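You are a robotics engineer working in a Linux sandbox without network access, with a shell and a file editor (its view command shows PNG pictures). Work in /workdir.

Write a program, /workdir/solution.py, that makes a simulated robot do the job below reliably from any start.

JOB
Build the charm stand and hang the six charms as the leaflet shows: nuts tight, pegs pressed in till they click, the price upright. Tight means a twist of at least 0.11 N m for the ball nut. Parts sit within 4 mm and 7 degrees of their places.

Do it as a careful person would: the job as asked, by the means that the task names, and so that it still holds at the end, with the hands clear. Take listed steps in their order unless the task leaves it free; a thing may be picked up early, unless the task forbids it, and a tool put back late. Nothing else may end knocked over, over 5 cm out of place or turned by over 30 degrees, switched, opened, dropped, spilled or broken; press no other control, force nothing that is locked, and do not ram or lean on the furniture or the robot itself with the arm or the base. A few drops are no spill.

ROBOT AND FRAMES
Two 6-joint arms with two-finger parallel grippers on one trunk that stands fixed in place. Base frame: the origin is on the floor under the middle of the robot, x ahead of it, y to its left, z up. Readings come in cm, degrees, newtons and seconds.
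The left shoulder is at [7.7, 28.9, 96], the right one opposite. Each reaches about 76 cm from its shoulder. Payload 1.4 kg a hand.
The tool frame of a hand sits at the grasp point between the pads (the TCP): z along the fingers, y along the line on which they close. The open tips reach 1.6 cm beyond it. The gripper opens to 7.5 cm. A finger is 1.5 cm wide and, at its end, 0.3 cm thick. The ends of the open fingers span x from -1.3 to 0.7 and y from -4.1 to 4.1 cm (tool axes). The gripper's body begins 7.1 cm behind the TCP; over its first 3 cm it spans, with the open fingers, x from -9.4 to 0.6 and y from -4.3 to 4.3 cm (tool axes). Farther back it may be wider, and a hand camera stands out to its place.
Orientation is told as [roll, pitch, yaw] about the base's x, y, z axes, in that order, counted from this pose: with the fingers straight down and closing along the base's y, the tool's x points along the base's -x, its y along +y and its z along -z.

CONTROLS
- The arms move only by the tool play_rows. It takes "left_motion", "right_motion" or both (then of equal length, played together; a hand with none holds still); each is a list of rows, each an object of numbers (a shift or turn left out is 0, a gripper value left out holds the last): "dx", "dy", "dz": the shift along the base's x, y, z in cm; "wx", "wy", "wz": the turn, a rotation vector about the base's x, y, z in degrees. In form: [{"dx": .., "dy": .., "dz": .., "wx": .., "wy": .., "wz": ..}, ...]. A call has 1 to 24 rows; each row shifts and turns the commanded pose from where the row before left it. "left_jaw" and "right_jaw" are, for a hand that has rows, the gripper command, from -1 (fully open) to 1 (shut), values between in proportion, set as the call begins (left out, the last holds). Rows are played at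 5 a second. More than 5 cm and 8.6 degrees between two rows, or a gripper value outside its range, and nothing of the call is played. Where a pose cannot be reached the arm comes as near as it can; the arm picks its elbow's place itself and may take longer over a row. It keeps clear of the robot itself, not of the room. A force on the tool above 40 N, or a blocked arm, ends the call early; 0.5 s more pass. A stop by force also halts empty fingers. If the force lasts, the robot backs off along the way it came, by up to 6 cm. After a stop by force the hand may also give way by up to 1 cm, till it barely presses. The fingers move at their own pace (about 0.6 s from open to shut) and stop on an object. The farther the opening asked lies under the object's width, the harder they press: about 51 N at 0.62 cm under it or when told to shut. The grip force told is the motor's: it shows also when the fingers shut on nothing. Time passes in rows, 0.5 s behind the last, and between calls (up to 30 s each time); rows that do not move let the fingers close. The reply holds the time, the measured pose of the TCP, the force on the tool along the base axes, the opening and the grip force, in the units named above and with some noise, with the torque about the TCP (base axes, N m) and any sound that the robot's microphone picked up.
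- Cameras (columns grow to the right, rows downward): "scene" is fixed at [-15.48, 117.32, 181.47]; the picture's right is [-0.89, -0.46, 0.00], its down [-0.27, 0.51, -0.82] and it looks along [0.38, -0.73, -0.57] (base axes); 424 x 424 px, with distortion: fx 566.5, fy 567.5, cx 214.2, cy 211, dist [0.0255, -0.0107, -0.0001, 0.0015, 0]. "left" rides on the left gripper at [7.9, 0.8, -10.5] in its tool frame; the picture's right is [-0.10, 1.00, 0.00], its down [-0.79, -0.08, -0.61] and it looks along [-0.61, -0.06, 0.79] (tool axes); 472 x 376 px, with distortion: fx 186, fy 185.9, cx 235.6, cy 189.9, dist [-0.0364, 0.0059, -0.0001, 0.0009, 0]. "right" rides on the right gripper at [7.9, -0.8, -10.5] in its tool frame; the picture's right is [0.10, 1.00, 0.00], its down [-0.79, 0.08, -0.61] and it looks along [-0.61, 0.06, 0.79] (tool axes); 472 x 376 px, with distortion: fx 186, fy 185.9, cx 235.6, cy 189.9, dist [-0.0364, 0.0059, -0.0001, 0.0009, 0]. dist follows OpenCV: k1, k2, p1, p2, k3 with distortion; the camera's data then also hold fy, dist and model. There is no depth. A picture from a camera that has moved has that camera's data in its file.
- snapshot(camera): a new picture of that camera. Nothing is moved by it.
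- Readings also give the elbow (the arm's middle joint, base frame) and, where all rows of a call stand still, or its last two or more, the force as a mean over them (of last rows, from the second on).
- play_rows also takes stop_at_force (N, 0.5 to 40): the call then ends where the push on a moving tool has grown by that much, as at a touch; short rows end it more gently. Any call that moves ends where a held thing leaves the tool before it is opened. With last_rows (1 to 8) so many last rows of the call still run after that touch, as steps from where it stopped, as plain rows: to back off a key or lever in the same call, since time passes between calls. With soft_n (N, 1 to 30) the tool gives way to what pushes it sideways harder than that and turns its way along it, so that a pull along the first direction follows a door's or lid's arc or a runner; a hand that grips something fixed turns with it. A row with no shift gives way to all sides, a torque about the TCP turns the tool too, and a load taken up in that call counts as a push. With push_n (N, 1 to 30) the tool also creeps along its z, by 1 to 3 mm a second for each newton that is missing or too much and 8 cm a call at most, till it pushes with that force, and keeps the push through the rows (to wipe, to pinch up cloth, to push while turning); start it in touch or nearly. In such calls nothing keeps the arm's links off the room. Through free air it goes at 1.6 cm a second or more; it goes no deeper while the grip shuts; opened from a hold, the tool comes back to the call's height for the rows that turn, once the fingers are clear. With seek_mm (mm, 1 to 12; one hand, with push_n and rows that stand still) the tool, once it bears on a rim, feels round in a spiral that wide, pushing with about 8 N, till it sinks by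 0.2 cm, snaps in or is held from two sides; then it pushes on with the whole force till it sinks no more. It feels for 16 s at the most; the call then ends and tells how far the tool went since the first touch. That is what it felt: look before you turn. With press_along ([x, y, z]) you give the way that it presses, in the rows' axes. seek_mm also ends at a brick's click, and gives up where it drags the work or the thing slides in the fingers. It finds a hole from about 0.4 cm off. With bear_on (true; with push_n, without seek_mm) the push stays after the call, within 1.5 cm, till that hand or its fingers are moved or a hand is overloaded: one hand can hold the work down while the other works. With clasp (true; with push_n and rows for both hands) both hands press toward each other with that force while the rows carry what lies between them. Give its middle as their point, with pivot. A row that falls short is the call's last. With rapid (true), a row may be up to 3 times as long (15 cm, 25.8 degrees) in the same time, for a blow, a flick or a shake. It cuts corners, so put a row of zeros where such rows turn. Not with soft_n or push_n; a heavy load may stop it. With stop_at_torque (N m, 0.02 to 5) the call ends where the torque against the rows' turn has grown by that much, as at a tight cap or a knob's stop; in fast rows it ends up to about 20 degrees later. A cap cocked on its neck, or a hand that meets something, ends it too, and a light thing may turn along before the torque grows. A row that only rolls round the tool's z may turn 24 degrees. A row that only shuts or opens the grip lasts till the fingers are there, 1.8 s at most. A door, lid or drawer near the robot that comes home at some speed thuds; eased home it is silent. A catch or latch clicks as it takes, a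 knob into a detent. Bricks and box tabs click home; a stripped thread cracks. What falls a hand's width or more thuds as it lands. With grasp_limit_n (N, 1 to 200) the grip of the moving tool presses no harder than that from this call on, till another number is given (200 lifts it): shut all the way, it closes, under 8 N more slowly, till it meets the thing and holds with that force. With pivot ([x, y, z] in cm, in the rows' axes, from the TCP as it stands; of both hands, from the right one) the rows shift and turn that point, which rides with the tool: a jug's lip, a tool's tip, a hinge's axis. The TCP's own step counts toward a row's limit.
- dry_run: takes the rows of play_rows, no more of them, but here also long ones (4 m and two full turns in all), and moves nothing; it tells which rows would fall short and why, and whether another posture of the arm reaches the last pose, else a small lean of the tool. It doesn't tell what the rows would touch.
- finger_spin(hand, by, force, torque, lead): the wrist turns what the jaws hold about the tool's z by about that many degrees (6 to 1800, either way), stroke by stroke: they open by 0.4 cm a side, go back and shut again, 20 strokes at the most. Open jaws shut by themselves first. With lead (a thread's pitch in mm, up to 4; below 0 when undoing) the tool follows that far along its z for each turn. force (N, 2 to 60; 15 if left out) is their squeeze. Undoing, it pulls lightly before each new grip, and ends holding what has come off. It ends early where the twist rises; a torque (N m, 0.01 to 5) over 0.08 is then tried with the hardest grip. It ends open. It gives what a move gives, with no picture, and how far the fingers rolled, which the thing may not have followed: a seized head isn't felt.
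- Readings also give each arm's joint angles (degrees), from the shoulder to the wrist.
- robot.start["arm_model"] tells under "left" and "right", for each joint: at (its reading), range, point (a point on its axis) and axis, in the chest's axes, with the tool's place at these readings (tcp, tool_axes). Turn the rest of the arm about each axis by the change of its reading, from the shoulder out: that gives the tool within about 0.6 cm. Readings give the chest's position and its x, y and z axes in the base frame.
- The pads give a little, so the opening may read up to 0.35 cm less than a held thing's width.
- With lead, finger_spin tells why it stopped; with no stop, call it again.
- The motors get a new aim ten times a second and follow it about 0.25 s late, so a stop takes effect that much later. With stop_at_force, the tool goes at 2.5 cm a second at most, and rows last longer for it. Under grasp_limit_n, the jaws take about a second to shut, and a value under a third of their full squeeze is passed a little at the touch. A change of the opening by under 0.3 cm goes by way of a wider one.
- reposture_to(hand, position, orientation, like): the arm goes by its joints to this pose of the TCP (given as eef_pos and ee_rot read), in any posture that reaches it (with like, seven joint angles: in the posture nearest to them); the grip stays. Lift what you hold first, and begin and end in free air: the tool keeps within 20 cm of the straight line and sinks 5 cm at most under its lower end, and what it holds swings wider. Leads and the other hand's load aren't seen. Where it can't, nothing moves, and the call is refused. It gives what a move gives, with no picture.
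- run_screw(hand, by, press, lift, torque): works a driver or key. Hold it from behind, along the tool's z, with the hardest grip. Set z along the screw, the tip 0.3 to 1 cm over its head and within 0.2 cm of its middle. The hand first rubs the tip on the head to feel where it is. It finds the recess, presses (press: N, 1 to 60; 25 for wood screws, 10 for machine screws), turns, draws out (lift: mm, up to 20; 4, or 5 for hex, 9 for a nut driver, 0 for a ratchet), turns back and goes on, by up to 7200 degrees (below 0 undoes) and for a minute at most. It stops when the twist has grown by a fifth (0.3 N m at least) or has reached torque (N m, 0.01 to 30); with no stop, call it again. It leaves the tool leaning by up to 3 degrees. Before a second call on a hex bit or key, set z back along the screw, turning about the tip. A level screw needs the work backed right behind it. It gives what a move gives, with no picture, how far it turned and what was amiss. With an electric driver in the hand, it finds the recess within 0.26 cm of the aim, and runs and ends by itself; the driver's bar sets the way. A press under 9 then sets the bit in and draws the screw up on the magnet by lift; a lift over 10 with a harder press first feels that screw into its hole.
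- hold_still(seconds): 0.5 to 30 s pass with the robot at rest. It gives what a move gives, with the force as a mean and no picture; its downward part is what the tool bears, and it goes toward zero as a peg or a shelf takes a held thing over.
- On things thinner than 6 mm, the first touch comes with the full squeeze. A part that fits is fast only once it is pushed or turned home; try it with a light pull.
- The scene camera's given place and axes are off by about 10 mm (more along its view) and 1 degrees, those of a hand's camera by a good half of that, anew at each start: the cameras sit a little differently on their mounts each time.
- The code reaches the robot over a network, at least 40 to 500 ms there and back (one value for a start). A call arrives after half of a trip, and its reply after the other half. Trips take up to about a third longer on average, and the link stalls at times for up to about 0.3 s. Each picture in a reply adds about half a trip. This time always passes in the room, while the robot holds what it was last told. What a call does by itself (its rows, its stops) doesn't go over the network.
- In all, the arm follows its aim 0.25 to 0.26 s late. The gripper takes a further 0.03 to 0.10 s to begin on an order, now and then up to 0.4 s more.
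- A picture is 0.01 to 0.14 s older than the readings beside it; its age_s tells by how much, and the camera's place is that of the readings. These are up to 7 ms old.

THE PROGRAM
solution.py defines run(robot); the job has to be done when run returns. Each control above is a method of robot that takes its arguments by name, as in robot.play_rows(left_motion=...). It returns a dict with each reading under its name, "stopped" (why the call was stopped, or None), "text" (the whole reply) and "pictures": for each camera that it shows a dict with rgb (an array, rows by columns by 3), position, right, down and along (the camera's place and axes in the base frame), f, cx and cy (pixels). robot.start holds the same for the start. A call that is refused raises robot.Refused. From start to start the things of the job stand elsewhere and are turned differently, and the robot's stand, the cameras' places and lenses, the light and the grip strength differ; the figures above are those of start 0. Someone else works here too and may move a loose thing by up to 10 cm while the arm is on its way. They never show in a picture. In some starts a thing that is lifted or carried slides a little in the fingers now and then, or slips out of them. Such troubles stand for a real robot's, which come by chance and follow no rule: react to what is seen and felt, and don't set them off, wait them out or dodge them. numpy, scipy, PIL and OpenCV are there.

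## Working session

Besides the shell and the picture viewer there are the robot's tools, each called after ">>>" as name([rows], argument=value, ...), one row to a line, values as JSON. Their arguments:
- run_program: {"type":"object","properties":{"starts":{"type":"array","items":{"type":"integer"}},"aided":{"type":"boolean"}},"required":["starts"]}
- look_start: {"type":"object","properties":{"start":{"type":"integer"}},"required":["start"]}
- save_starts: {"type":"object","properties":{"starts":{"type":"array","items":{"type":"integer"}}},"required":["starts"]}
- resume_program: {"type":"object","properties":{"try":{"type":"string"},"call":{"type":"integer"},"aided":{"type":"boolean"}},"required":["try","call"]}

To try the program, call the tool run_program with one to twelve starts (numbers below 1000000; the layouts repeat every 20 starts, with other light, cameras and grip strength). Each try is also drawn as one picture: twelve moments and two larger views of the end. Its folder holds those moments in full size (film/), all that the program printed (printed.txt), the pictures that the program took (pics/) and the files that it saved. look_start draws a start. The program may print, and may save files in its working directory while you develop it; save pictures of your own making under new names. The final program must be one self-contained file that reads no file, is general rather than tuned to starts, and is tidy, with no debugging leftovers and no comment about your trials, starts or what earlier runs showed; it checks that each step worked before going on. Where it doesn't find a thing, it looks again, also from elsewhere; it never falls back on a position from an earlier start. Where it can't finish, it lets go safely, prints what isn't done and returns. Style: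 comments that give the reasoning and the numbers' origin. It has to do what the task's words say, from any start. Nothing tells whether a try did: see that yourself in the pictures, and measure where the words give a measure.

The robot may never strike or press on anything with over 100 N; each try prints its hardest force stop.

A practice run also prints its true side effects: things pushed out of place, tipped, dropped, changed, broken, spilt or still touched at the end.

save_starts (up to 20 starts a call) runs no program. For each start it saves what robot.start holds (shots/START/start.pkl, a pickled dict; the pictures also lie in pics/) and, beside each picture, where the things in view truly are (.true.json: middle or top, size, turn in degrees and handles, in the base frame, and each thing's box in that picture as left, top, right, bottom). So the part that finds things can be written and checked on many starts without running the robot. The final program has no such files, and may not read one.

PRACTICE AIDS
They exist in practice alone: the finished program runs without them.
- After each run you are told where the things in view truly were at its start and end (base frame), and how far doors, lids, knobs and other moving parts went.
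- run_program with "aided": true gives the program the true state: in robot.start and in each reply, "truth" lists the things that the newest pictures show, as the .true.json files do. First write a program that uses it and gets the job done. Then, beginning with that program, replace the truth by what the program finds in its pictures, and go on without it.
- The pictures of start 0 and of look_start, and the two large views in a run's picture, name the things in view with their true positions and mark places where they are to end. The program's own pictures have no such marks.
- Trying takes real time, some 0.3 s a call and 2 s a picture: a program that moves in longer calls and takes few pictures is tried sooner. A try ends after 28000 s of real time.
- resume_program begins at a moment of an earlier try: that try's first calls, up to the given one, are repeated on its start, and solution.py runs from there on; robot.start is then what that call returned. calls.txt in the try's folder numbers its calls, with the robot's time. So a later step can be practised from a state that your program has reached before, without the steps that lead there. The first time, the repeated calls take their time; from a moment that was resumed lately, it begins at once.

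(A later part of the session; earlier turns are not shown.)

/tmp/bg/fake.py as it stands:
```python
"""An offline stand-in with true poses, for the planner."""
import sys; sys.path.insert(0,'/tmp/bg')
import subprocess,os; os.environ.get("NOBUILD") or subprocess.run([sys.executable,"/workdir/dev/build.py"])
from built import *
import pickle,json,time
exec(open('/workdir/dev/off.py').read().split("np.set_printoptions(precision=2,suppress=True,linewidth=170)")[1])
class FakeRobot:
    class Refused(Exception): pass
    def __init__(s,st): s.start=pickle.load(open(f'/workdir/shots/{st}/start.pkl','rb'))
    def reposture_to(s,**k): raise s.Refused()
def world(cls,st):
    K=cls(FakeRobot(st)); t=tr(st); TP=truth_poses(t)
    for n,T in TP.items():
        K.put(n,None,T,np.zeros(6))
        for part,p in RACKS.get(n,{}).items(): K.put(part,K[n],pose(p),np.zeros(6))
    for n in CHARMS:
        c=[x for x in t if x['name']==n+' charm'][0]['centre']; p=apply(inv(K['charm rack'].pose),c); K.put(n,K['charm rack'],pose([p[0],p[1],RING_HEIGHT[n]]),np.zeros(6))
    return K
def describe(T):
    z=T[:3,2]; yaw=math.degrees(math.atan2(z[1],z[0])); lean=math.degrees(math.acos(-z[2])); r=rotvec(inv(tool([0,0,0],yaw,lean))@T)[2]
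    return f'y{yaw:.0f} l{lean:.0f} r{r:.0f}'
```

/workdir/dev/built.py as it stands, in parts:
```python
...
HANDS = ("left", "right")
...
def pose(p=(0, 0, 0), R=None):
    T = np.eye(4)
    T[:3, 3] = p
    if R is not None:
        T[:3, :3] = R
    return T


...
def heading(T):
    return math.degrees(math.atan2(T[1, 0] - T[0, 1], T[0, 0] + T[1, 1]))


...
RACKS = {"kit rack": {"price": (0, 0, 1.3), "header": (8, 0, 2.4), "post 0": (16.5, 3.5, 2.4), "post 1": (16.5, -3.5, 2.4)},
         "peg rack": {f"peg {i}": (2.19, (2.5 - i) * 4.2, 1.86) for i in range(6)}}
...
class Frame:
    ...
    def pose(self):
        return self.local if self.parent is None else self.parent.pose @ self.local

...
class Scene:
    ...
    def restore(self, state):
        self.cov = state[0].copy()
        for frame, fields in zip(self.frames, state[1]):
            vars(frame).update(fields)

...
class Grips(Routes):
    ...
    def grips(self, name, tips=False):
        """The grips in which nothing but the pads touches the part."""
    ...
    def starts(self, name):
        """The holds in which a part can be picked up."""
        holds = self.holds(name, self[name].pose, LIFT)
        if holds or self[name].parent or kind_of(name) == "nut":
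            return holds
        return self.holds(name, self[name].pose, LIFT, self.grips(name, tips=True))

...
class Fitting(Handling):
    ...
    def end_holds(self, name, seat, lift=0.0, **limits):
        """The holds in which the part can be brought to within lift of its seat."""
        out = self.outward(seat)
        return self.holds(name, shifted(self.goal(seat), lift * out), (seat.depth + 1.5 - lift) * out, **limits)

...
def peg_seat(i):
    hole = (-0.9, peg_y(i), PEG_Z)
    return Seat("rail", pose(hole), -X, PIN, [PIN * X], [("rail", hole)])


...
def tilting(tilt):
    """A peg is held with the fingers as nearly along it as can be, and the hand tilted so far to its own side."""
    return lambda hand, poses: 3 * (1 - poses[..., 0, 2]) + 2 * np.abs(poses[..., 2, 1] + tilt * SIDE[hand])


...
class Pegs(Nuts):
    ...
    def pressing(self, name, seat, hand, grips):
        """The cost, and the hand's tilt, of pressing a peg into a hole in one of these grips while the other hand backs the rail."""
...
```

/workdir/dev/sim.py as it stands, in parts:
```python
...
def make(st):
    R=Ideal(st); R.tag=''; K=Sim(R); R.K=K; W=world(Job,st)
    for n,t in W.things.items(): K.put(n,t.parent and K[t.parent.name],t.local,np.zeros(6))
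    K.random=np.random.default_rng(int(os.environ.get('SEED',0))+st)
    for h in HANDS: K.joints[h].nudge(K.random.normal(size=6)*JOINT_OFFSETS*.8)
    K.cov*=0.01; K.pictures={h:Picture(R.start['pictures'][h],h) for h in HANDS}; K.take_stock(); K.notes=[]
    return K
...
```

```bash
cd /workdir; cat src/85_pegs.py; sed -n '1,140p' src/75_fitting.py
```

```text
# ---------------------------------------------------------------- the pegs
# A peg clicks at 10 to 15 N, but the stand slides at 1.3 N. So the other hand lays its shut
# fingers over the rail's rear edge and presses back and down by as much as the peg is pushed.

PUSHES = (7, 14, 18, 23, 28)
RELAY = 9  # what it costs, against the strain of a hold, if the other hand has to bring a peg nearer


def tilting(tilt):
    """A peg is held with the fingers as nearly along it as can be, and the hand tilted so far to its own side."""
    return lambda hand, poses: 3 * (1 - poses[..., 0, 2]) + 2 * np.abs(poses[..., 2, 1] + tilt * SIDE[hand])


def unhook(T):
    """The shift that takes the backing hand off the rail."""
    return 1.8 * Z - 1.5 * T[:3, 2]


class Pegs(Nuts):
    """Presses the pegs in."""

    def hook(self, name, seat, hand, T):
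        """The cost, pose and point of touch of the hand that backs the rail, while hand has the peg home at T."""
        other, rail = OTHER[hand], self["rail"]
        presser = []
        for shift in (0 * X, (PIN + 1.5) * self.outward(seat)):
            presser += self.arm(hand, self.aim_at(hand, shifted(T, shift)), 3.4) + [(self[name].shape, shifted(self.goal(seat), shift))]
        presser, beam = Obstacles(presser), Obstacles([(rail.shape, rail.pose)])
        things = Obstacles(self.fixed + [(t.shape, t.pose) for t in self.things.values() if t not in (rail, self[name])])
        found = []
        for aside, yaw, lean, roll in itertools.product(range(-2, 4), range(0, 71, 10), range(40, 76, 5), (-30, 0, 30)):
            edge = np.array([0.9, seat.local[1, 3] + SIDE[other] * aside, RAIL_HEIGHT])
            G = tool(edge, -SIDE[other] * yaw, lean, SIDE[other] * roll) @ pose((-0.7, 0, 0.3))
            spare = leeway(self.aim_at(other, rail.pose @ np.array([G, shifted(G, unhook(G))]))).min()
            if spare > 6:
                # A touch beside the peg turns the stand, from 4 cm on for good. Fingers that cross the edge steeply hold best.
                slope = math.degrees(math.atan2(-G[2, 2], G[0, 2]))
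                found.append((0.7 * abs(aside) + 0.1 * abs(slope - 55) + 0.01 * abs(roll) + strain(spare), G, edge))
        for cost, G, edge in sorted(found, key=lambda f: f[0]):
            bodies = self.arm(other, self.aim_at(other, rail.pose @ G), 0)
            if presser.room(bodies, 2) > 1.3 and things.room(bodies) > 0.6 and beam.room(bodies[:3]) > 0.9:
                return cost, G, edge
        return np.inf, None, None

    def pressing(self, name, seat, hand, grips):
        """The cost, and the hand's tilt, of pressing a peg into a hole in one of these grips while the other hand backs the rail."""
        for tilt in (0.8, 1.0, 0.4, 0.0):
            for end in self.end_holds(name, seat, hands=[hand], grips=grips, dislike=tilting(tilt))[:1]:
                cost = end.cost + self.hook(name, seat, hand, self.goal(seat) @ end.turn @ end.grip.pose)[0]
                if np.isfinite(cost):
                    return cost + abs(tilt - 0.8), tilt
        return 99.0, 0.0

    def next_hole(self):
        """The seat, peg, hand and tilt to go on with. A hand reaches only some pegs and holes, so all are shared out at once."""
        spare = [name for name in RACKS["peg rack"] if name not in self.homes]
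        done = [T[1, 3] for name, T in self.homes.items() if kind_of(name) == "peg"]
        seats = [peg_seat(i) for i in range(6) if peg_y(i) not in done]
        picks = [[Hold(0, self.holder(name), self.grip_on(name), None, None)] if self.holder(name) else self.starts(name) for name in spare]
        grips = grips_of(sum(picks, []))
        fits = np.array([[self.pressing(spare[0], seat, hand, grips) for hand in HANDS] for seat in seats])
        # A peg that the hand can't reach has to be brought nearer by the other one.
        takes = np.array([[min([hold.cost for hold in holds if hold.hand == hand], default=RELAY) for hand in HANDS] for holds in picks])
        costs = fits[:, None, :, 0] + takes
        pairs = list(zip(*linear_sum_assignment(costs.min(2))))
        log("  peg plans", fits[..., 0].T.round(1).tolist(), takes.T.round(1).tolist())  #D
        # The outer holes come first, while the hands have most room.
        i, j = next((pair for pair in pairs if self.holder(spare[pair[1]])), max(pairs[0], pairs[-1], key=lambda pair: costs[pair].min()))
        k = costs[i, j].argmin()
        if costs[i, j, k] > 99:
            raise NoWay("out of reach")
        if takes[j, k] == RELAY:  # a peg that has gone leaves a nearer groove free for this one
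            j = takes[:, k].argmin()
        return seats[i], spare[j], HANDS[k], fits[i, k, 1]

    def press(self, name, seat, G, edge):
        """Backs the rail and presses on the peg, harder and harder while it goes in. Returns whether it has clicked."""
        hand, rail = self.holder(name), self["rail"]
        other = OTHER[hand]
        before = self.offsets(name, seat)[0]
        self.settle(other, rail.pose @ G, 0.2, 2)
        self.jostle(rail, 0.3)
        self.sounds, postures = "", dict(self.q)
        for force in PUSHES:
            out = self.outward(seat)
            self.push({hand: (-force * out, apply(self[name].pose, PIN * X)),
                       other: (force * (out - Z), apply(rail.pose, edge))}, postures)
            if "snap" in self.sounds:
                log("  snapped", force)  #D
                break
            # A pin that has found its hole goes in by 0.5 cm at the first push, and doesn't skid.
            if force in PUSHES[::2]:
                moved = self.review(name, seat, 0.25)[0] - before
                log("  pressed", force, moved)  #D
                if norm(np.cross(moved, out)) > 0.65 or -moved @ out < (0.4 if force > PUSHES[0] else -0.1):
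                    break
        self.ease(hand, other)
        return "snap" in self.sounds

    def poke(self, name, seat, error):
        """Rubs the pin on the rail, which rocks back at a touch, and presses. Only that tells whether it has found the hole."""
        hand, out, rail = self.holder(name), self.outward(seat), self["rail"]
        other = OTHER[hand]
        _, G, edge = self.hook(name, seat, hand, self.tool_for(name, seat, -PIN))
        if G is None:
            raise Failed("no room to back the rail")
        self.withdraw(hand, -((self.offsets(name, seat) - error)[0] @ out + 0.5) * out, 0.5)
        self.line_up(name, seat, min((self.offsets(name, seat) - error)[0] @ out, -0.35), error, 0.08)
        log("  touched", self.offsets(name, seat).ravel())  #D
        self.wiggle(hand, 0.4)
        offsets = self.review(name, seat, 0.4)
        log("  rubbed", offsets.ravel(), (offsets - error)[0] @ out, truth("rail"))  #D
        self.travel(other, shifted(rail.pose @ G, unhook(rail.pose @ G)), 0.01)
        self.look(other)
        self.exits[other] = unhook(rail.pose @ G)
        for _ in range(2):
            with contextlib.suppress(NoWay):
                if self.press(name, seat, G, edge):
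                    return np.array([True]), offsets
            # A pin that is partly in takes the rail along when it is drawn back.
            self.withdraw(hand, 1.3 * out, 0.5)
            drawn = self.review(name, seat, 0.5)[0] - offsets[0]
            log("  drawn", drawn)  #D
            if drawn @ out > 0.15:
                break
        else:
            self.flaws.append("a peg sticks in its hole, but hasn't clicked")
            return np.array([True]), offsets
        self.withdraw(other, self.exits.pop(other))
        self.jostle(self["plinth"], 0.4)
        self.rest()
        self.move(hand, self.tool_for(name, seat, 1.0))
        self.watch(other, self[name], self[seat.base], seat.tips, anew=True)
        self.review(name, seat, 0.05)
        return np.array([False]), offsets

    def press_peg(self, count):
        """Sees to it that so many pegs are in."""
        if sum(kind_of(name) == "peg" for name in self.homes) >= count:
            return
        seat, name, hand, tilt = self.next_hole()
        hold = self.fetch(name, seat, hands=[hand], dislike=tilting(tilt))
        self.hover(name, seat)
        self.enter(name, seat, self.poke)
        self.let_go(name, seat, hold)
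        self.put(name, self["rail"], seat.local, SEATED * 0.5)
        self.withdraw(OTHER[hand], self.exits.pop(OTHER[hand]))
        self.jostle(self["plinth"], 0.2)
# ---------------------------------------------------------------- putting parts in

# Where a part goes: on which thing, its pose there, the way out and how deep it goes in.
# Each of its leading points, the tips, has a mouth: a point on some thing.
# Let go there, it settles by so much.
Seat = namedtuple("Seat", "base local out depth tips mouths settles", defaults=[0.0])
HOVER = 0.5
PITCH, THREAD = 0.1, 0.62  # the studs' M6 thread, and how far a nut goes on it
DROP = RING - 0.24 - 0.4  # a ring of 0.24 cm wire sinks by this much onto a peg of 0.4 cm radius
HANG = 1.8   # how far from the rail the leaflet shows the charms
CATCH = 0.1  # about how far off its middle a chamfered hole still takes a part


class Fitting(Handling):
    """Brings a part to its seat and feels it in."""

    def goal(self, seat):
        return self[seat.base].pose @ seat.local

    def outward(self, seat):
        return self[seat.base].pose[:3, :3] @ seat.out

    def offsets(self, name, seat):
        """From each mouth to its tip."""
        return apply(self[name].pose, seat.tips) - [apply(self[thing].pose, point) for thing, point in seat.mouths]

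    def heights(self, name, seat):
        return self.offsets(name, seat) @ self.outward(seat)

    def tool_for(self, name, seat, height, aside=0):
        """The tool's pose that has the tips that far before their mouths."""
        goal = self.goal(seat)
        mouths = [apply(self[thing].pose, point) for thing, point in seat.mouths]
        shift = np.mean(mouths - apply(goal, seat.tips), axis=0) + height * self.outward(seat) + aside
        return shifted(goal, shift) @ inv(self[name].local)

    def end_holds(self, name, seat, lift=0.0, **limits):
        """The holds in which the part can be brought to within lift of its seat."""
        out = self.outward(seat)
        return self.holds(name, shifted(self.goal(seat), lift * out), (seat.depth + 1.5 - lift) * out, **limits)

    def fetch(self, name, seat, **limits):
        """Gets the part into a hand that can fit it, and returns that hold."""
        ends = self.end_holds(name, seat, **limits)
        # A grip with which the step has just failed is given up readily, a new one reluctantly.
        for bias in (4 * self.whim, -1, -5, -9, -99, -99):
            hand, fitting = self.holder(name), []
            if hand:
                starts = [Hold(0, hand, self.grip_on(name), np.eye(4), None)]
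                if hand in limits.get("hands", HANDS):
                    fitting = self.end_holds(name, seat, **{**limits, "grips": [starts[0].grip], "hands": [hand]})
            else:
                starts = self.starts(name)
            start, change, place = self.chain_of(name, starts, ends + [end._replace(cost=end.cost + bias) for end in fitting])
            log("PLAN", name, start.hand, start.cost, start.grip.pose[:3, 3], start.grip.pose[:3, 2], type(change).__name__, [end.cost for end in fitting])  #D
            if not hand:
                self.pick(name, start)
            elif not change:
                self.relabel(name, inv(fitting[0].turn))
                return fitting[0]
            elif isinstance(change, Hold):
                self.set_down(name, change, *place)
            else:
                self.hand_over(name, change, place)
        raise Failed("no grip for its place")

    def tip_motions(self, name, seat):
        """How each tip moves with each joint."""
        hand = self.holder(name)
        _, points, axes = self.joints[hand].links(self.q[hand])
        return [np.radians(np.cross(axes, tip - points)).T for tip in apply(self[name].pose, seat.tips)]

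    def landing(self, name, seat, error):
        """Where the tips will meet their mouths, and how that changes with each joint.

        From above they come by the shoulder alone, which is the smoothest joint."""
        out, motions, places = self.outward(seat), [], []
        for J, offset in zip(self.tip_motions(name, seat), self.offsets(name, seat) - error):
            way = J[:, 1] if out[2] > 0.7 else out
            project = np.eye(3) - np.outer(way, out) / (way @ out)
            motions.append(project @ J)
            places.append(project @ offset)
        return np.vstack(motions), np.array(places)

    def line_up(self, name, seat, height, error, within=0.06):
        """Inches the tips in line with their mouths, and that far before them."""
        hand, out = self.holder(name), self.outward(seat)
        # The height matters less. A degree of tilt matters as much as 0.3 mm, and more on a long part.
        weight = max(0.03, 0.006 * self[name].shape.solids[0][2])
        for attempt in range(10):
            J, places = self.landing(name, seat, error)
            high = (self.offsets(name, seat) - error) @ out - height
            log("    line", places.ravel(), high)  #D
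            J = np.vstack([J, 0.3 * out @ self.tip_motions(name, seat), weight * jacobian(hand, self.q[hand])[3:]])
            tilt = weight * rotvec(self[name].pose @ inv(self.goal(seat)))
            step = surest_step(J, np.hstack([places.ravel(), 0.3 * high, tilt]), self.q[hand])
            lined = np.linalg.norm(places, axis=1).max() < within * (1 + attempt / 6)
            if not step.any() or lined and -0.25 < high.mean() < (0.5 if out[2] > 0.7 else 0.2) and norm(tilt) < 0.15:
                return
            self.inch(hand, step)

    def dip(self, name, seat, by):
        """Lowers the part by the shoulder, with the other joints braced against the touch."""
        hand, J = self.holder(name), np.mean(self.tip_motions(name, seat), axis=0)
        self.inch(hand, np.eye(6)[1] * by / -J[2, 1], -0.5 * np.tanh(J[2] / 0.1))

    def bear_down(self, name, seat, error):
        """Lowers the tips to 0.7 cm past their mouths, or till they bear on the rims with a newton, and rubs them there."""
        told = (self.offsets(name, seat) - error)[:, 2].max()
        for _ in range(3):
            # Tips that are still high may only have been held back by the shoulder's friction.
            step = told + 0.7 + 0.5 * max((self.offsets(name, seat) - error)[:, 2].max() - 0.1, 0) * (told < 0)
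            if step < 0.12:
                break
            self.dip(name, seat, step)
            told = -0.7
        self.wiggle(self.holder(name))

    def guesses(self, name, seat, count=500):
        """Errors that the estimate of the tips may have, most of all along each camera's sight."""
        thing = self[name]
        J = np.vstack([thing.pose[:3, :3] @ (carry(pose(-np.asarray(tip))) @ self.relative(self[base], thing))[:3]
                       for tip, (base, _) in zip(seat.tips, seat.mouths)])
        errors = self.random.multivariate_normal(np.zeros(len(J)), 0.5 * J @ self.cov @ J.T, count).reshape(count, -1, 3)
        sights = unit([apply(thing.pose, seat.tips).mean(0) - eye.pose[:3, 3] for eye in self.eyes.values()])
        return errors + self.random.normal(size=(count, 1, 5)) @ np.vstack([0.11 * sights, 0.06 * np.eye(3)])

    def bring(self, name, seat, height):
        """Carries the part to that far before its opening."""
        hand, before = self.holder(name), self.goal(seat)
        self.travel(hand, self.tool_for(name, seat, height))
        self.feel(name)
        self.look(hand)
        self.exits[hand] = (seat.depth + 1) * self.outward(seat)
        if gap(before, self.goal(seat))[0] > 1.5:
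            raise Failed("the stand has been moved")

    def hover(self, name, seat):
        """Brings the part to its opening, and the other hand's camera to where it sees that best."""
        other = OTHER[self.holder(name)]
```

```bash
cd /workdir; cat > dev/t30.py <<'E'
from sim import *
L.quiet=True
K0=make(4); K,_=restore(sys.argv[1],K0); K.robot=K0.robot
print({n:(K[n].pose[:2,3].round(1).tolist(),round(heading(K[n].pose))) for n in ('plinth','peg rack','charm rack','kit rack')})
G=K.grips('peg 0'); ix={id(g):i for i,g in enumerate(G)}
print([(i,round(g.pose[0,3],1),round(g.pose[0,2],2),round(g.pose[2,2],2),round(g.pose[1,1])) for i,g in enumerate(G)])
for n in RACKS['peg rack']:
    print(n,K[n].pose[:2,3].round(),[(h.hand[0],ix[id(h.grip)],round(h.cost,1)) for h in K.starts(n)])
for i in (0,3,5):
  for h in HANDS:
    print('hole',i+1,h,[(ix[id(e.grip)],round(e.cost,1)) for e in K.end_holds('peg 0',peg_seat(i),hands=[h],dislike=tilting(.8))],K.pressing('peg 0',peg_seat(i),h,G))
E
time NOBUILD=1 python3 dev/t30.py /tmp/sim_4_peg_1_0.pkl; grep -n "^== 4" /tmp/*.txt | cut -c1-900 | head -5
```

```text
{'plinth': ([41.5, -36.1], -61), 'peg rack': ([32.0, -25.7], -39), 'charm rack': ([24.2, -60.5], -46), 'kit rack': ([51.1, -9.9], -42)}
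[(0, np.float64(-4.1), np.float64(0.0), np.float64(-1.0), 1), (1, np.float64(-3.9), np.float64(-0.17), np.float64(-0.98), 1), (2, np.float64(-3.7), np.float64(-0.34), np.float64(-0.94), 1), (3, np.float64(-3.6), np.float64(-0.5), np.float64(-0.87), 1), (4, np.float64(-3.4), np.float64(-0.64), np.float64(-0.77), 1), (5, np.float64(-3.3), np.float64(-0.77), np.float64(-0.64), 1), (6, np.float64(-3.2), np.float64(-0.87), np.float64(-0.5), 1), (7, np.float64(-3.2), np.float64(-0.94), np.float64(-0.34), 1), (8, np.float64(-3.1), np.float64(-0.98), np.float64(-0.17), 1), (9, np.float64(-3.2), np.float64(-1.0), np.float64(-0.0), 1), (10, np.float64(-3.2), np.float64(-0.98), np.float64(0.17), 1), (11, np.float64(-3.3), np.float64(-0.94), np.float64(0.34), 1), (12, np.float64(-3.4), np.float64(-0.87), np.float64(0.5), 1), (13, np.float64(-3.5), np.float64(-0.77), np.float64(0.64), 1), (14, np.float64(-3.7), np.float64(-0.64), np.float64(0.77), 1), (15, np.float64(-3.9), np.float64(-0.5), np.float64(0.87), 1), (16, np.float64(-4.1), np.float64(-0.34), np.float64(0.94), 1), (17, np.float64(-4.3), np.float64(-0.17), np.float64(0.98), 1), (18, np.float64(-4.5), np.float64(-0.0), np.float64(1.0), 1), (19, np.float64(-4.7), np.float64(0.17), np.float64(0.98), 1), (20, np.float64(-4.9), np.float64(0.34), np.float64(0.94), 1), (21, np.float64(-5.0), np.float64(0.5), np.float64(0.87), 1), (22, np.float64(-5.2), np.float64(0.64), np.float64(0.77), 1), (23, np.float64(-5.3), np.float64(0.77), np.float64(0.64), 1), (24, np.float64(-5.4), np.float64(0.87), np.float64(0.5), 1), (25, np.float64(-5.4), np.float64(0.94), np.float64(0.34), 1), (26, np.float64(-5.5), np.float64(0.98), np.float64(0.17), 1), (27, np.float64(-5.4), np.float64(1.0), np.float64(0.0), 1), (28, np.float64(-5.4), np.float64(0.98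), np.float64(-0.17), 1), (29, np.float64(-5.3), np.float64(0.94), np.float64(-0.34), 1), (30, np.float64(-5.2), np.float64(0.87), np.float64(-0.5), 1), (31, np.float64(-5.1), np.float64(0.77), np.float64(-0.64), 1), (32, np.float64(-4.9), np.float64(0.64), np.float64(-0.77), 1), (33, np.float64(-4.7), np.float64(0.5), np.float64(-0.87), 1), (34, np.float64(-4.5), np.float64(0.34), np.float64(-0.94), 1), (35, np.float64(-4.3), np.float64(0.17), np.float64(-0.98), 1), (36, np.float64(-4.5), np.float64(0.0), np.float64(-1.0), -1), (37, np.float64(-4.3), np.float64(-0.17), np.float64(-0.98), -1), (38, np.float64(-4.1), np.float64(-0.34), np.float64(-0.94), -1), (39, np.float64(-3.9), np.float64(-0.5), np.float64(-0.87), -1), (40, np.float64(-3.7), np.float64(-0.64), np.float64(-0.77), -1), (41, np.float64(-3.5), np.float64(-0.77), np.float64(-0.64), -1), (42, np.float64(-3.4), np.float64(-0.87), np.float64(-0.5), -1), (43, np.float64(-3.3), np.float64(-0.94), np.float64(-0.34), -1), (44, np.float64(-3.2), np.float64(-0.98), np.float64(-0.17), -1), (45, np.float64(-3.2), np.float64(-1.0), np.float64(-0.0), -1), (46, np.float64(-3.1), np.float64(-0.98), np.float64(0.17), -1), (47, np.float64(-3.2), np.float64(-0.94), np.float64(0.34), -1), (48, np.float64(-3.2), np.float64(-0.87), np.float64(0.5), -1), (49, np.float64(-3.3), np.float64(-0.77), np.float64(0.64), -1), (50, np.float64(-3.4), np.float64(-0.64), np.float64(0.77), -1), (51, np.float64(-3.6), np.float64(-0.5), np.float64(0.87), -1), (52, np.float64(-3.7), np.float64(-0.34), np.float64(0.94), -1), (53, np.float64(-3.9), np.float64(-0.17), np.float64(0.98), -1), (54, np.float64(-4.1), np.float64(-0.0), np.float64(1.0), -1), (55, np.float64(-4.3), np.float64(0.17), np.float64(0.98), -1), (56, np.float64(-4.5), np.float64(0.34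), np.float64(0.94), -1), (57, np.float64(-4.7), np.float64(0.5), np.float64(0.87), -1), (58, np.float64(-4.9), np.float64(0.64), np.float64(0.77), -1), (59, np.float64(-5.1), np.float64(0.77), np.float64(0.64), -1), (60, np.float64(-5.2), np.float64(0.87), np.float64(0.5), -1), (61, np.float64(-5.3), np.float64(0.94), np.float64(0.34), -1), (62, np.float64(-5.4), np.float64(0.98), np.float64(0.17), -1), (63, np.float64(-5.4), np.float64(1.0), np.float64(0.0), -1), (64, np.float64(-5.5), np.float64(0.98), np.float64(-0.17), -1), (65, np.float64(-5.4), np.float64(0.94), np.float64(-0.34), -1), (66, np.float64(-5.4), np.float64(0.87), np.float64(-0.5), -1), (67, np.float64(-5.3), np.float64(0.77), np.float64(-0.64), -1), (68, np.float64(-5.2), np.float64(0.64), np.float64(-0.77), -1), (69, np.float64(-5.0), np.float64(0.5), np.float64(-0.87), -1), (70, np.float64(-4.9), np.float64(0.34), np.float64(-0.94), -1), (71, np.float64(-4.7), np.float64(0.17), np.float64(-0.98), -1), (72, np.float64(-4.5), np.float64(0.0), np.float64(-1.0), 1), (73, np.float64(-4.3), np.float64(-0.17), np.float64(-0.98), 1), (74, np.float64(-4.1), np.float64(-0.34), np.float64(-0.94), 1), (75, np.float64(-3.9), np.float64(-0.5), np.float64(-0.87), 1), (76, np.float64(-3.8), np.float64(-0.64), np.float64(-0.77), 1), (77, np.float64(-3.7), np.float64(-0.77), np.float64(-0.64), 1), (78, np.float64(-3.6), np.float64(-0.87), np.float64(-0.5), 1), (79, np.float64(-3.5), np.float64(-0.94), np.float64(-0.34), 1), (80, np.float64(-3.5), np.float64(-0.98), np.float64(-0.17), 1), (81, np.float64(-3.5), np.float64(-1.0), np.float64(-0.0), 1), (82, np.float64(-3.5), np.float64(-0.98), np.float64(0.17), 1), (83, np.float64(-3.6), np.float64(-0.94), np.float64(0.34), 1), (84, np.float64(-3.7), np.float64(-0.87),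 np.float64(0.5), 1), (85, np.float64(-3.9), np.float64(-0.77), np.float64(0.64), 1), (86, np.float64(-4.0), np.float64(-0.64), np.float64(0.77), 1), (87, np.float64(-4.2), np.float64(-0.5), np.float64(0.87), 1), (88, np.float64(-4.4), np.float64(-0.34), np.float64(0.94), 1), (89, np.float64(-4.6), np.float64(-0.17), np.float64(0.98), 1), (90, np.float64(-4.8), np.float64(-0.0), np.float64(1.0), 1), (91, np.float64(-5.0), np.float64(0.17), np.float64(0.98), 1), (92, np.float64(-5.2), np.float64(0.34), np.float64(0.94), 1), (93, np.float64(-5.4), np.float64(0.5), np.float64(0.87), 1), (94, np.float64(-5.5), np.float64(0.64), np.float64(0.77), 1), (95, np.float64(-5.6), np.float64(0.77), np.float64(0.64), 1), (96, np.float64(-5.7), np.float64(0.87), np.float64(0.5), 1), (97, np.float64(-5.8), np.float64(0.94), np.float64(0.34), 1), (98, np.float64(-5.8), np.float64(0.98), np.float64(0.17), 1), (99, np.float64(-5.8), np.float64(1.0), np.float64(0.0), 1), (100, np.float64(-5.8), np.float64(0.98), np.float64(-0.17), 1), (101, np.float64(-5.7), np.float64(0.94), np.float64(-0.34), 1), (102, np.float64(-5.6), np.float64(0.87), np.float64(-0.5), 1), (103, np.float64(-5.4), np.float64(0.77), np.float64(-0.64), 1), (104, np.float64(-5.3), np.float64(0.64), np.float64(-0.77), 1), (105, np.float64(-5.1), np.float64(0.5), np.float64(-0.87), 1), (106, np.float64(-4.9), np.float64(0.34), np.float64(-0.94), 1), (107, np.float64(-4.7), np.float64(0.17), np.float64(-0.98), 1), (108, np.float64(-4.8), np.float64(0.0), np.float64(-1.0), -1), (109, np.float64(-4.6), np.float64(-0.17), np.float64(-0.98), -1), (110, np.float64(-4.4), np.float64(-0.34), np.float64(-0.94), -1), (111, np.float64(-4.2), np.float64(-0.5), np.float64(-0.87), -1), (112, np.float64(-4.0), np.float64(-0.64), np.float64(-0.77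), -1), (113, np.float64(-3.9), np.float64(-0.77), np.float64(-0.64), -1), (114, np.float64(-3.7), np.float64(-0.87), np.float64(-0.5), -1), (115, np.float64(-3.6), np.float64(-0.94), np.float64(-0.34), -1), (116, np.float64(-3.5), np.float64(-0.98), np.float64(-0.17), -1), (117, np.float64(-3.5), np.float64(-1.0), np.float64(-0.0), -1), (118, np.float64(-3.5), np.float64(-0.98), np.float64(0.17), -1), (119, np.float64(-3.5), np.float64(-0.94), np.float64(0.34), -1), (120, np.float64(-3.6), np.float64(-0.87), np.float64(0.5), -1), (121, np.float64(-3.7), np.float64(-0.77), np.float64(0.64), -1), (122, np.float64(-3.8), np.float64(-0.64), np.float64(0.77), -1), (123, np.float64(-3.9), np.float64(-0.5), np.float64(0.87), -1), (124, np.float64(-4.1), np.float64(-0.34), np.float64(0.94), -1), (125, np.float64(-4.3), np.float64(-0.17), np.float64(0.98), -1), (126, np.float64(-4.5), np.float64(-0.0), np.float64(1.0), -1), (127, np.float64(-4.7), np.float64(0.17), np.float64(0.98), -1), (128, np.float64(-4.9), np.float64(0.34), np.float64(0.94), -1), (129, np.float64(-5.1), np.float64(0.5), np.float64(0.87), -1), (130, np.float64(-5.3), np.float64(0.64), np.float64(0.77), -1), (131, np.float64(-5.4), np.float64(0.77), np.float64(0.64), -1), (132, np.float64(-5.6), np.float64(0.87), np.float64(0.5), -1), (133, np.float64(-5.7), np.float64(0.94), np.float64(0.34), -1), (134, np.float64(-5.8), np.float64(0.98), np.float64(0.17), -1), (135, np.float64(-5.8), np.float64(1.0), np.float64(0.0), -1), (136, np.float64(-5.8), np.float64(0.98), np.float64(-0.17), -1), (137, np.float64(-5.8), np.float64(0.94), np.float64(-0.34), -1), (138, np.float64(-5.7), np.float64(0.87), np.float64(-0.5), -1), (139, np.float64(-5.6), np.float64(0.77), np.float64(-0.64), -1), (140, np.float64(-5.5), np.float64(0.64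), np.float64(-0.77), -1), (141, np.float64(-5.4), np.float64(0.5), np.float64(-0.87), -1), (142, np.float64(-5.2), np.float64(0.34), np.float64(-0.94), -1), (143, np.float64(-5.0), np.float64(0.17), np.float64(-0.98), -1)]
peg 0 [ 40. -19.] [('r', 103, np.float64(2.4)), ('r', 31, np.float64(2.6)), ('r', 59, np.float64(2.6)), ('l', 31, np.float64(2.6)), ('l', 59, np.float64(2.6)), ('r', 106, np.float64(2.6)), ('r', 105, np.float64(2.7)), ('r', 104, np.float64(2.8)), ('l', 104, np.float64(2.8)), ('r', 130, np.float64(2.8)), ('r', 93, np.float64(2.9)), ('r', 141, np.float64(2.9)), ('r', 107, np.float64(2.9)), ('l', 105, np.float64(3.0)), ('r', 129, np.float64(3.0)), ('r', 131, np.float64(3.0)), ('l', 131, np.float64(3.0)), ('l', 103, np.float64(3.0)), ('l', 130, np.float64(3.0)), ('r', 21, np.float64(3.2)), ('r', 69, np.float64(3.2)), ('r', 128, np.float64(3.3)), ('r', 92, np.float64(3.3)), ('r', 142, np.float64(3.3)), ('r', 143, np.float64(3.4)), ('r', 91, np.float64(3.4)), ('l', 129, np.float64(3.5)), ('r', 72, np.float64(3.5)), ('r', 126, np.float64(3.5)), ('l', 128, np.float64(3.5)), ('l', 106, np.float64(3.5)), ('r', 108, np.float64(3.6)), ('r', 90, np.float64(3.6)), ('r', 18, np.float64(3.6)), ('r', 36, np.float64(3.6)), ('r', 19, np.float64(3.7)), ('r', 71, np.float64(3.7)), ('r', 127, np.float64(3.9))]
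peg 1 [ 38. -22.] [('r', 31, np.float64(2.6)), ('r', 59, np.float64(2.6)), ('r', 106, np.float64(2.6)), ('l', 31, np.float64(2.7)), ('l', 59, np.float64(2.7)), ('l', 105, np.float64(2.7)), ('r', 105, np.float64(2.7)), ('r', 104, np.float64(2.8)), ('l', 104, np.float64(2.8)), ('r', 128, np.float64(2.9)), ('r', 107, np.float64(2.9)), ('r', 131, np.float64(3.0)), ('r', 103, np.float64(3.0)), ('l', 131, np.float64(3.0)), ('l', 103, np.float64(3.0)), ('r', 130, np.float64(3.0)), ('l', 130, np.float64(3.0)), ('l', 129, np.float64(3.3)), ('r', 129, np.float64(3.3)), ('r', 141, np.float64(3.3)), ('r', 93, np.float64(3.3)), ('r', 21, np.float64(3.3)), ('r', 69, np.float64(3.3)), ('r', 142, np.float64(3.4)), ('r', 92, np.float64(3.4)), ('r', 127, np.float64(3.5)), ('r', 72, np.float64(3.5)), ('r', 126, np.float64(3.5)), ('r', 143, np.float64(3.6)), ('r', 91, np.float64(3.6)), ('r', 71, np.float64(3.8)), ('r', 19, np.float64(3.8)), ('r', 108, np.float64(3.9)), ('r', 90, np.float64(3.9)), ('l', 128, np.float64(4.0)), ('l', 106, np.float64(4.0))]
peg 2 [ 35. -25.] [('r', 105, np.float64(2.7)), ('r', 103, np.float64(2.8)), ('r', 104, np.float64(2.8)), ('r', 107, np.float64(2.9)), ('l', 31, np.float64(3.0)), ('l', 59, np.float64(3.0)), ('r', 131, np.float64(3.0)), ('r', 130, np.float64(3.0)), ('l', 130, np.float64(3.0)), ('l', 104, np.float64(3.0)), ('l', 131, np.float64(3.0)), ('l', 103, np.float64(3.0)), ('l', 129, np.float64(3.3)), ('l', 105, np.float64(3.3)), ('r', 129, np.float64(3.3)), ('r', 59, np.float64(3.3)), ('r', 31, np.float64(3.3)), ('r', 93, np.float64(3.4)), ('r', 141, np.float64(3.4)), ('r', 127, np.float64(3.5)), ('r', 92, np.float64(3.5)), ('r', 142, np.float64(3.5)), ('r', 72, np.float64(3.5)), ('r', 126, np.float64(3.5)), ('r', 69, np.float64(3.6)), ('r', 21, np.float64(3.6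)), ('r', 91, np.float64(3.8)), ('r', 143, np.float64(3.8)), ('r', 106, np.float64(3.9)), ('r', 128, np.float64(3.9)), ('r', 71, np.float64(4.2)), ('r', 19, np.float64(4.2)), ('l', 106, np.float64(4.2)), ('l', 128, np.float64(4.2))]
peg 3 [ 32. -29.] [('r', 106, np.float64(2.9)), ('r', 129, np.float64(3.3)), ('r', 105, np.float64(3.3)), ('l', 105, np.float64(3.3)), ('l', 129, np.float64(3.3)), ('r', 72, np.float64(3.5)), ('r', 126, np.float64(3.5)), ('r', 92, np.float64(3.7)), ('r', 142, np.float64(3.7)), ('r', 128, np.float64(3.9)), ('r', 143, np.float64(4.1)), ('r', 91, np.float64(4.1)), ('r', 107, np.float64(4.1)), ('r', 127, np.float64(4.1)), ('l', 106, np.float64(4.5)), ('l', 128, np.float64(4.5))]
peg 4 [ 30. -32.] [('r', 107, np.float64(3.5)), ('r', 126, np.float64(3.6)), ('r', 72, np.float64(3.6)), ('r', 128, np.float64(3.7)), ('r', 106, np.float64(3.7)), ('r', 127, np.float64(4.1)), ('l', 106, np.float64(6.5)), ('l', 128, np.float64(6.5))]
peg 5 [ 27. -35.] []
hole 1 left [(67, np.float64(1.3)), (23, np.float64(1.3)), (68, np.float64(1.4)), (22, np.float64(1.4)), (24, np.float64(1.4)), (66, np.float64(1.4)), (65, np.float64(1.7)), (25, np.float64(1.7)), (26, np.float64(1.9)), (64, np.float64(1.9)), (95, np.float64(2.2)), (139, np.float64(2.2)), (140, np.float64(2.3)), (94, np.float64(2.3)), (27, np.float64(2.4)), (63, np.float64(2.4)), (96, np.float64(2.4)), (138, np.float64(2.4)), (21, np.float64(2.6)), (69, np.float64(2.6)), (137, np.float64(2.7)), (97, np.float64(2.7)), (98, np.float64(2.9)), (136, np.float64(2.9)), (28, np.float64(3.1)), (62, np.float64(3.1)), (93, np.float64(3.2)), (141, np.float64(3.2)), (99, np.float64(3.4)), (135, np.float64(3.4)), (100, np.float64(4.0)), (134, np.float64(4.0)), (61, np.float64(4.7)), (29, np.float64(4.7)), (133, np.float64(5.5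)), (101, np.float64(5.5)), (30, np.float64(5.6)), (60, np.float64(5.6)), (102, np.float64(6.4)), (132, np.float64(6.4))] (np.float64(2.888051693777684), 0.8)
hole 1 right [(32, np.float64(1.4)), (58, np.float64(1.4)), (57, np.float64(1.4)), (33, np.float64(1.4)), (31, np.float64(1.5)), (59, np.float64(1.5)), (34, np.float64(1.5)), (56, np.float64(1.5)), (60, np.float64(1.6)), (30, np.float64(1.6)), (29, np.float64(1.9)), (61, np.float64(1.9)), (104, np.float64(2.4)), (130, np.float64(2.4)), (129, np.float64(2.4)), (105, np.float64(2.4)), (103, np.float64(2.5)), (131, np.float64(2.5)), (106, np.float64(2.5)), (128, np.float64(2.5)), (132, np.float64(2.6)), (102, np.float64(2.6)), (101, np.float64(2.9)), (133, np.float64(2.9)), (0, np.float64(3.0)), (54, np.float64(3.0)), (126, np.float64(3.9)), (72, np.float64(3.9)), (66, np.float64(4.1)), (24, np.float64(4.1)), (35, np.float64(4.1)), (55, np.float64(4.1)), (65, np.float64(4.1)), (25, np.float64(4.1)), (107, np.float64(4.2)), (127, np.float64(4.2)), (67, np.float64(4.4)), (23, np.float64(4.4)), (68, np.float64(4.5)), (22, np.float64(4.5)), (21, np.float64(4.6)), (69, np.float64(4.6)), (20, np.float64(5.0)), (70, np.float64(5.0)), (138, np.float64(5.0)), (96, np.float64(5.0)), (137, np.float64(5.1)), (97, np.float64(5.1)), (139, np.float64(5.3)), (95, np.float64(5.3)), (140, np.float64(5.5)), (94, np.float64(5.5)), (71, np.float64(5.5)), (19, np.float64(5.5)), (93, np.float64(5.6)), (141, np.float64(5.6)), (92, np.float64(5.9)), (142, np.float64(5.9)), (143, np.float64(6.5)), (91, np.float64(6.5))] (99.0, 0.0)
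hole 4 left [(65, np.float64(1.9)), (25, np.float64(1.9)), (24, np.float64(1.9)), (66, np.float64(1.9)), (26, np.float64(2.0)), (64, np.float64(2.0)), (27, np.float64(2.3)), (63, np.float64(2.3)), (28, np.float64(2.7)), (62, np.float64(2.7)), (137, np.float64(2.9)), (97, np.float64(2.9)), (96, np.float64(2.9)), (138, np.float64(2.9)), (98, np.float64(3.0)), (136, np.float64(3.0)), (99, np.float64(3.3)), (135, np.float64(3.3)), (61, np.float64(3.4)), (29, np.float64(3.4)), (100, np.float64(3.7)), (134, np.float64(3.7)), (133, np.float64(4.3)), (101, np.float64(4.3)), (23, np.float64(4.4)), (67, np.float64(4.4)), (30, np.float64(5.7)), (60, np.float64(5.7)), (102, np.float64(6.1)), (132, np.float64(6.1)), (68, np.float64(8.8)), (22, np.float64(8.8)), (95, np.float64(8.8)), (139, np.float64(8.8)), (140, np.float64(9.7)), (94, np.float64(9.7)), (93, np.float64(12.7)), (141, np.float64(12.7))] (np.float64(2.6589262076203473), 0.8)
hole 4 right [(34, np.float64(2.5)), (56, np.float64(2.5)), (33, np.float64(2.7)), (57, np.float64(2.7)), (58, np.float64(3.1)), (32, np.float64(3.1)), (31, np.float64(3.2)), (59, np.float64(3.2)), (0, np.float64(3.2)), (54, np.float64(3.2)), (60, np.float64(3.3)), (30, np.float64(3.3)), (29, np.float64(3.6)), (61, np.float64(3.6)), (128, np.float64(3.6)), (106, np.float64(3.6)), (129, np.float64(3.8)), (105, np.float64(3.8)), (65, np.float64(3.8)), (25, np.float64(3.8)), (66, np.float64(4.1)), (24, np.float64(4.1)), (130, np.float64(4.1)), (104, np.float64(4.1)), (72, np.float64(4.1)), (126, np.float64(4.1)), (103, np.float64(4.2)), (131, np.float64(4.2)), (132, np.float64(4.3)), (102, np.float64(4.3)), (35, np.float64(4.5)), (55, np.float64(4.5)), (67, np.float64(4.5)), (23, np.float64(4.5)), (101, np.float64(4.5)), (133, np.float64(4.5)), (127, np.float64(4.6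)), (107, np.float64(4.6)), (137, np.float64(4.7)), (97, np.float64(4.7)), (138, np.float64(5.0)), (96, np.float64(5.0)), (68, np.float64(5.1)), (22, np.float64(5.1)), (1, np.float64(5.3)), (53, np.float64(5.3)), (73, np.float64(5.4)), (125, np.float64(5.4)), (139, np.float64(5.4)), (95, np.float64(5.4)), (21, np.float64(5.7)), (69, np.float64(5.7)), (140, np.float64(6.0)), (94, np.float64(6.0)), (70, np.float64(6.4)), (20, np.float64(6.4)), (93, np.float64(6.6)), (141, np.float64(6.6)), (92, np.float64(7.4)), (142, np.float64(7.4)), (124, np.float64(8.9)), (74, np.float64(8.9)), (52, np.float64(9.5)), (2, np.float64(9.5))] (99.0, 0.0)
hole 6 left [(27, np.float64(3.5)), (63, np.float64(3.5)), (61, np.float64(3.7)), (29, np.float64(3.7)), (28, np.float64(4.4)), (62, np.float64(4.4)), (99, np.float64(4.5)), (135, np.float64(4.5)), (133, np.float64(4.7)), (101, np.float64(4.7)), (30, np.float64(4.8)), (60, np.float64(4.8)), (100, np.float64(5.3)), (134, np.float64(5.3)), (102, np.float64(5.5)), (132, np.float64(5.5)), (66, np.float64(7.6)), (24, np.float64(7.6)), (23, np.float64(8.0)), (67, np.float64(8.0)), (138, np.float64(8.6)), (96, np.float64(8.6)), (68, np.float64(8.7)), (22, np.float64(8.7)), (139, np.float64(9.0)), (95, np.float64(9.0)), (140, np.float64(9.6)), (94, np.float64(9.6)), (21, np.float64(10.4)), (69, np.float64(10.4)), (93, np.float64(10.9)), (141, np.float64(10.9))] (np.float64(4.813846357954783), 0.8)
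hole 6 right [(35, np.float64(4.1)), (55, np.float64(4.1)), (66, np.float64(4.1)), (24, np.float64(4.1)), (25, np.float64(4.2)), (65, np.float64(4.2)), (34, np.float64(4.2)), (56, np.float64(4.2)), (107, np.float64(4.4)), (127, np.float64(4.4)), (67, np.float64(4.6)), (23, np.float64(4.6)), (33, np.float64(4.7)), (57, np.float64(4.7)), (58, np.float64(4.8)), (32, np.float64(4.8)), (59, np.float64(4.9)), (31, np.float64(4.9)), (138, np.float64(4.9)), (96, np.float64(4.9)), (30, np.float64(4.9)), (60, np.float64(4.9)), (68, np.float64(5.2)), (22, np.float64(5.2)), (29, np.float64(5.3)), (61, np.float64(5.3)), (106, np.float64(5.3)), (128, np.float64(5.3)), (97, np.float64(5.4)), (137, np.float64(5.4)), (95, np.float64(5.5)), (139, np.float64(5.5)), (105, np.float64(5.7)), (129, np.float64(5.7)), (130, np.float64(5.9)), (104, np.float64(5.9)), (131, np.float64(5.9)), (103, np.float64(5.9)), (102, np.float64(5.9)), (132, np.float64(5.9)), (21, np.float64(5.9)), (69, np.float64(5.9)), (140, np.float64(6.1)), (94, np.float64(6.1)), (93, np.float64(7.0)), (141, np.float64(7.0)), (54, np.float64(8.0)), (0, np.float64(8.0)), (72, np.float64(8.1)), (126, np.float64(8.1)), (133, np.float64(8.8)), (101, np.float64(8.8))] (99.0, 0.0)
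/tmp/s0.txt:1:== 4 calls 309 looks 224 clock 969 cpu 57: left post: r0.2 | DRAW: [ 44. -39.] -52 (78) -> [ 41. -36.] -61 (72) | right post: r0.6 | rail: r2.5 | nut 0 started: r1.5 | nut 1 started: r0.9 | nut 1 tight: FAILED out of reach @tighten>tighten>sweep FAILED out of reach @tighten>tighten>sweep | price: r0.8 | peg 1: FAILED out of reach @press_peg>next_hole>next_hole FAILED out of reach @press_peg>next_hole>next_hole | peg 2: FAILED out of reach @press_peg>next_hole>next_hole FAILED out of reach @press_peg>next_hole>next_hole | peg 3: FAILED out of reach @press_peg>next_hole>next_hole FAILED out of reach @press_peg>next_hole>next_hole | peg 4: FAILED out of reach @press_peg>next_hole>next_hole FAILED out of reach @press_peg>next_hole>next_hole | peg 5: FAILED out of reach @press_peg>next_hole>next_hole FAILED out of reach @press_peg>next_hole>next_hole | peg 6: FAILED out of reach
/tmp/s2.txt:1:== 4 calls 282 looks 219 clock 927 cpu 186: left post: r0.5 e98 | DRAW: plinth [ 44. -39.] -52 (6.7) -> [ 41. -36.] -61 (1.0) | right post: r1.0 e127 | rail: r1.7 e69 e73 ROOM -3.35 | left nut on: r1.0 e70 | right nut on: r0.8 e112 | price: r0.8 e135 | peg 1: hole 6 peg 5 tilt 0.8 plan 4.8 FAILED no way to hold it @press_peg>fetch>chain_of hole 6 peg 5 tilt 0.8 plan 5.0 FAILED no way to hold it @press_peg>fetch>chain_of | peg 2: hole 6 peg 5 tilt 0.8 plan 4.8 FAILED no way to hold it @press_peg>fetch>chain_of hole 6 peg 5 tilt 0.8 plan 5.0 FAILED no way to hold it @press_peg>fetch>chain_of | peg 3: hole 6 peg 5 tilt 0.8 plan 4.8 FAILED no way to hold it @press_peg>fetch>chain_of hole 6 peg 5 tilt 0.8 plan 8.0 FAILED no way to hold it @press_peg>fetch>chain_of | peg 4: hole 6 peg 5 tilt 0.8 plan 4.8 FAILED no way to hold it @press_peg>fetch>chain_of hole 6 peg 2 tilt 0.8 pla
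/tmp/sim_a.txt:1:== 4 calls 421 looks 266 clock 1369 cpu 293: left post: r0.5 e98 | DRAW: plinth [ 44. -39.] -52 (8.2) -> [ 41. -36.] -61 (2.5) | right post: r1.0 e127 | rail: r1.7 e69 e73 ROOM -3.35 | left nut on: r1.0 e76 | right nut on: r0.8 e109 | price: r0.8 e136 | peg 1: hole 6 peg 3 tilt 0.8 plan 99.0 FAILED no way to hold it @press_peg>fetch>chain_of hole 6 peg 2 tilt 0.8 plan 12.1 FAILED no way to hold it @press_peg>fetch>chain_of | peg 2: hole 6 peg 3 tilt 0.8 plan 99.0 FAILED no way to hold it @press_peg>fetch>chain_of hole 6 peg 3 tilt 0.8 plan 99.0 FAILED no way to hold it @press_peg>fetch>chain_of | peg 3: hole 6 peg 3 tilt 0.8 plan 99.0 FAILED no way to hold it @press_peg>fetch>chain_of hole 6 peg 4 tilt 0.8 plan 99.0 FAILED no way to hold it @press_peg>fetch>chain_of | peg 4: hole 6 peg 3 tilt 0.8 plan 99.0 FAILED no way to hold it @press_peg>fetch>chain_of hole 6 peg 0 t
/tmp/simall.txt:4:== 4 calls 310 looks 226 clock 977 cpu 96 pegmax 0 hands 0 DRAW: [ 44. -39.] -52 (78) -> [ 42. -36.] -64 (72) | rail: r2.3 FAILED no free way @bridge>hover>bring>travel>travel>route>route x2 | nut 1 tight: FAILED out of reach @tighten>tighten>sweep x2 | peg 1: FAILED out of reach @press_peg>next_hole>next_hole x2 | peg 2: FAILED out of reach @press_peg>next_hole>next_hole x2 | peg 3: FAILED out of reach @press_peg>next_hole>next_hole x2 | peg 4: FAILED out of reach @press_peg>next_hole>next_hole x2 | peg 5: FAILED out of reach @press_peg>next_hole>next_hole x2 | peg 6: FAILED out of reach @press_peg>next_hole>next_hole x2
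real	0m8.499s
user	0m8.331s
sys	0m0.080s
```

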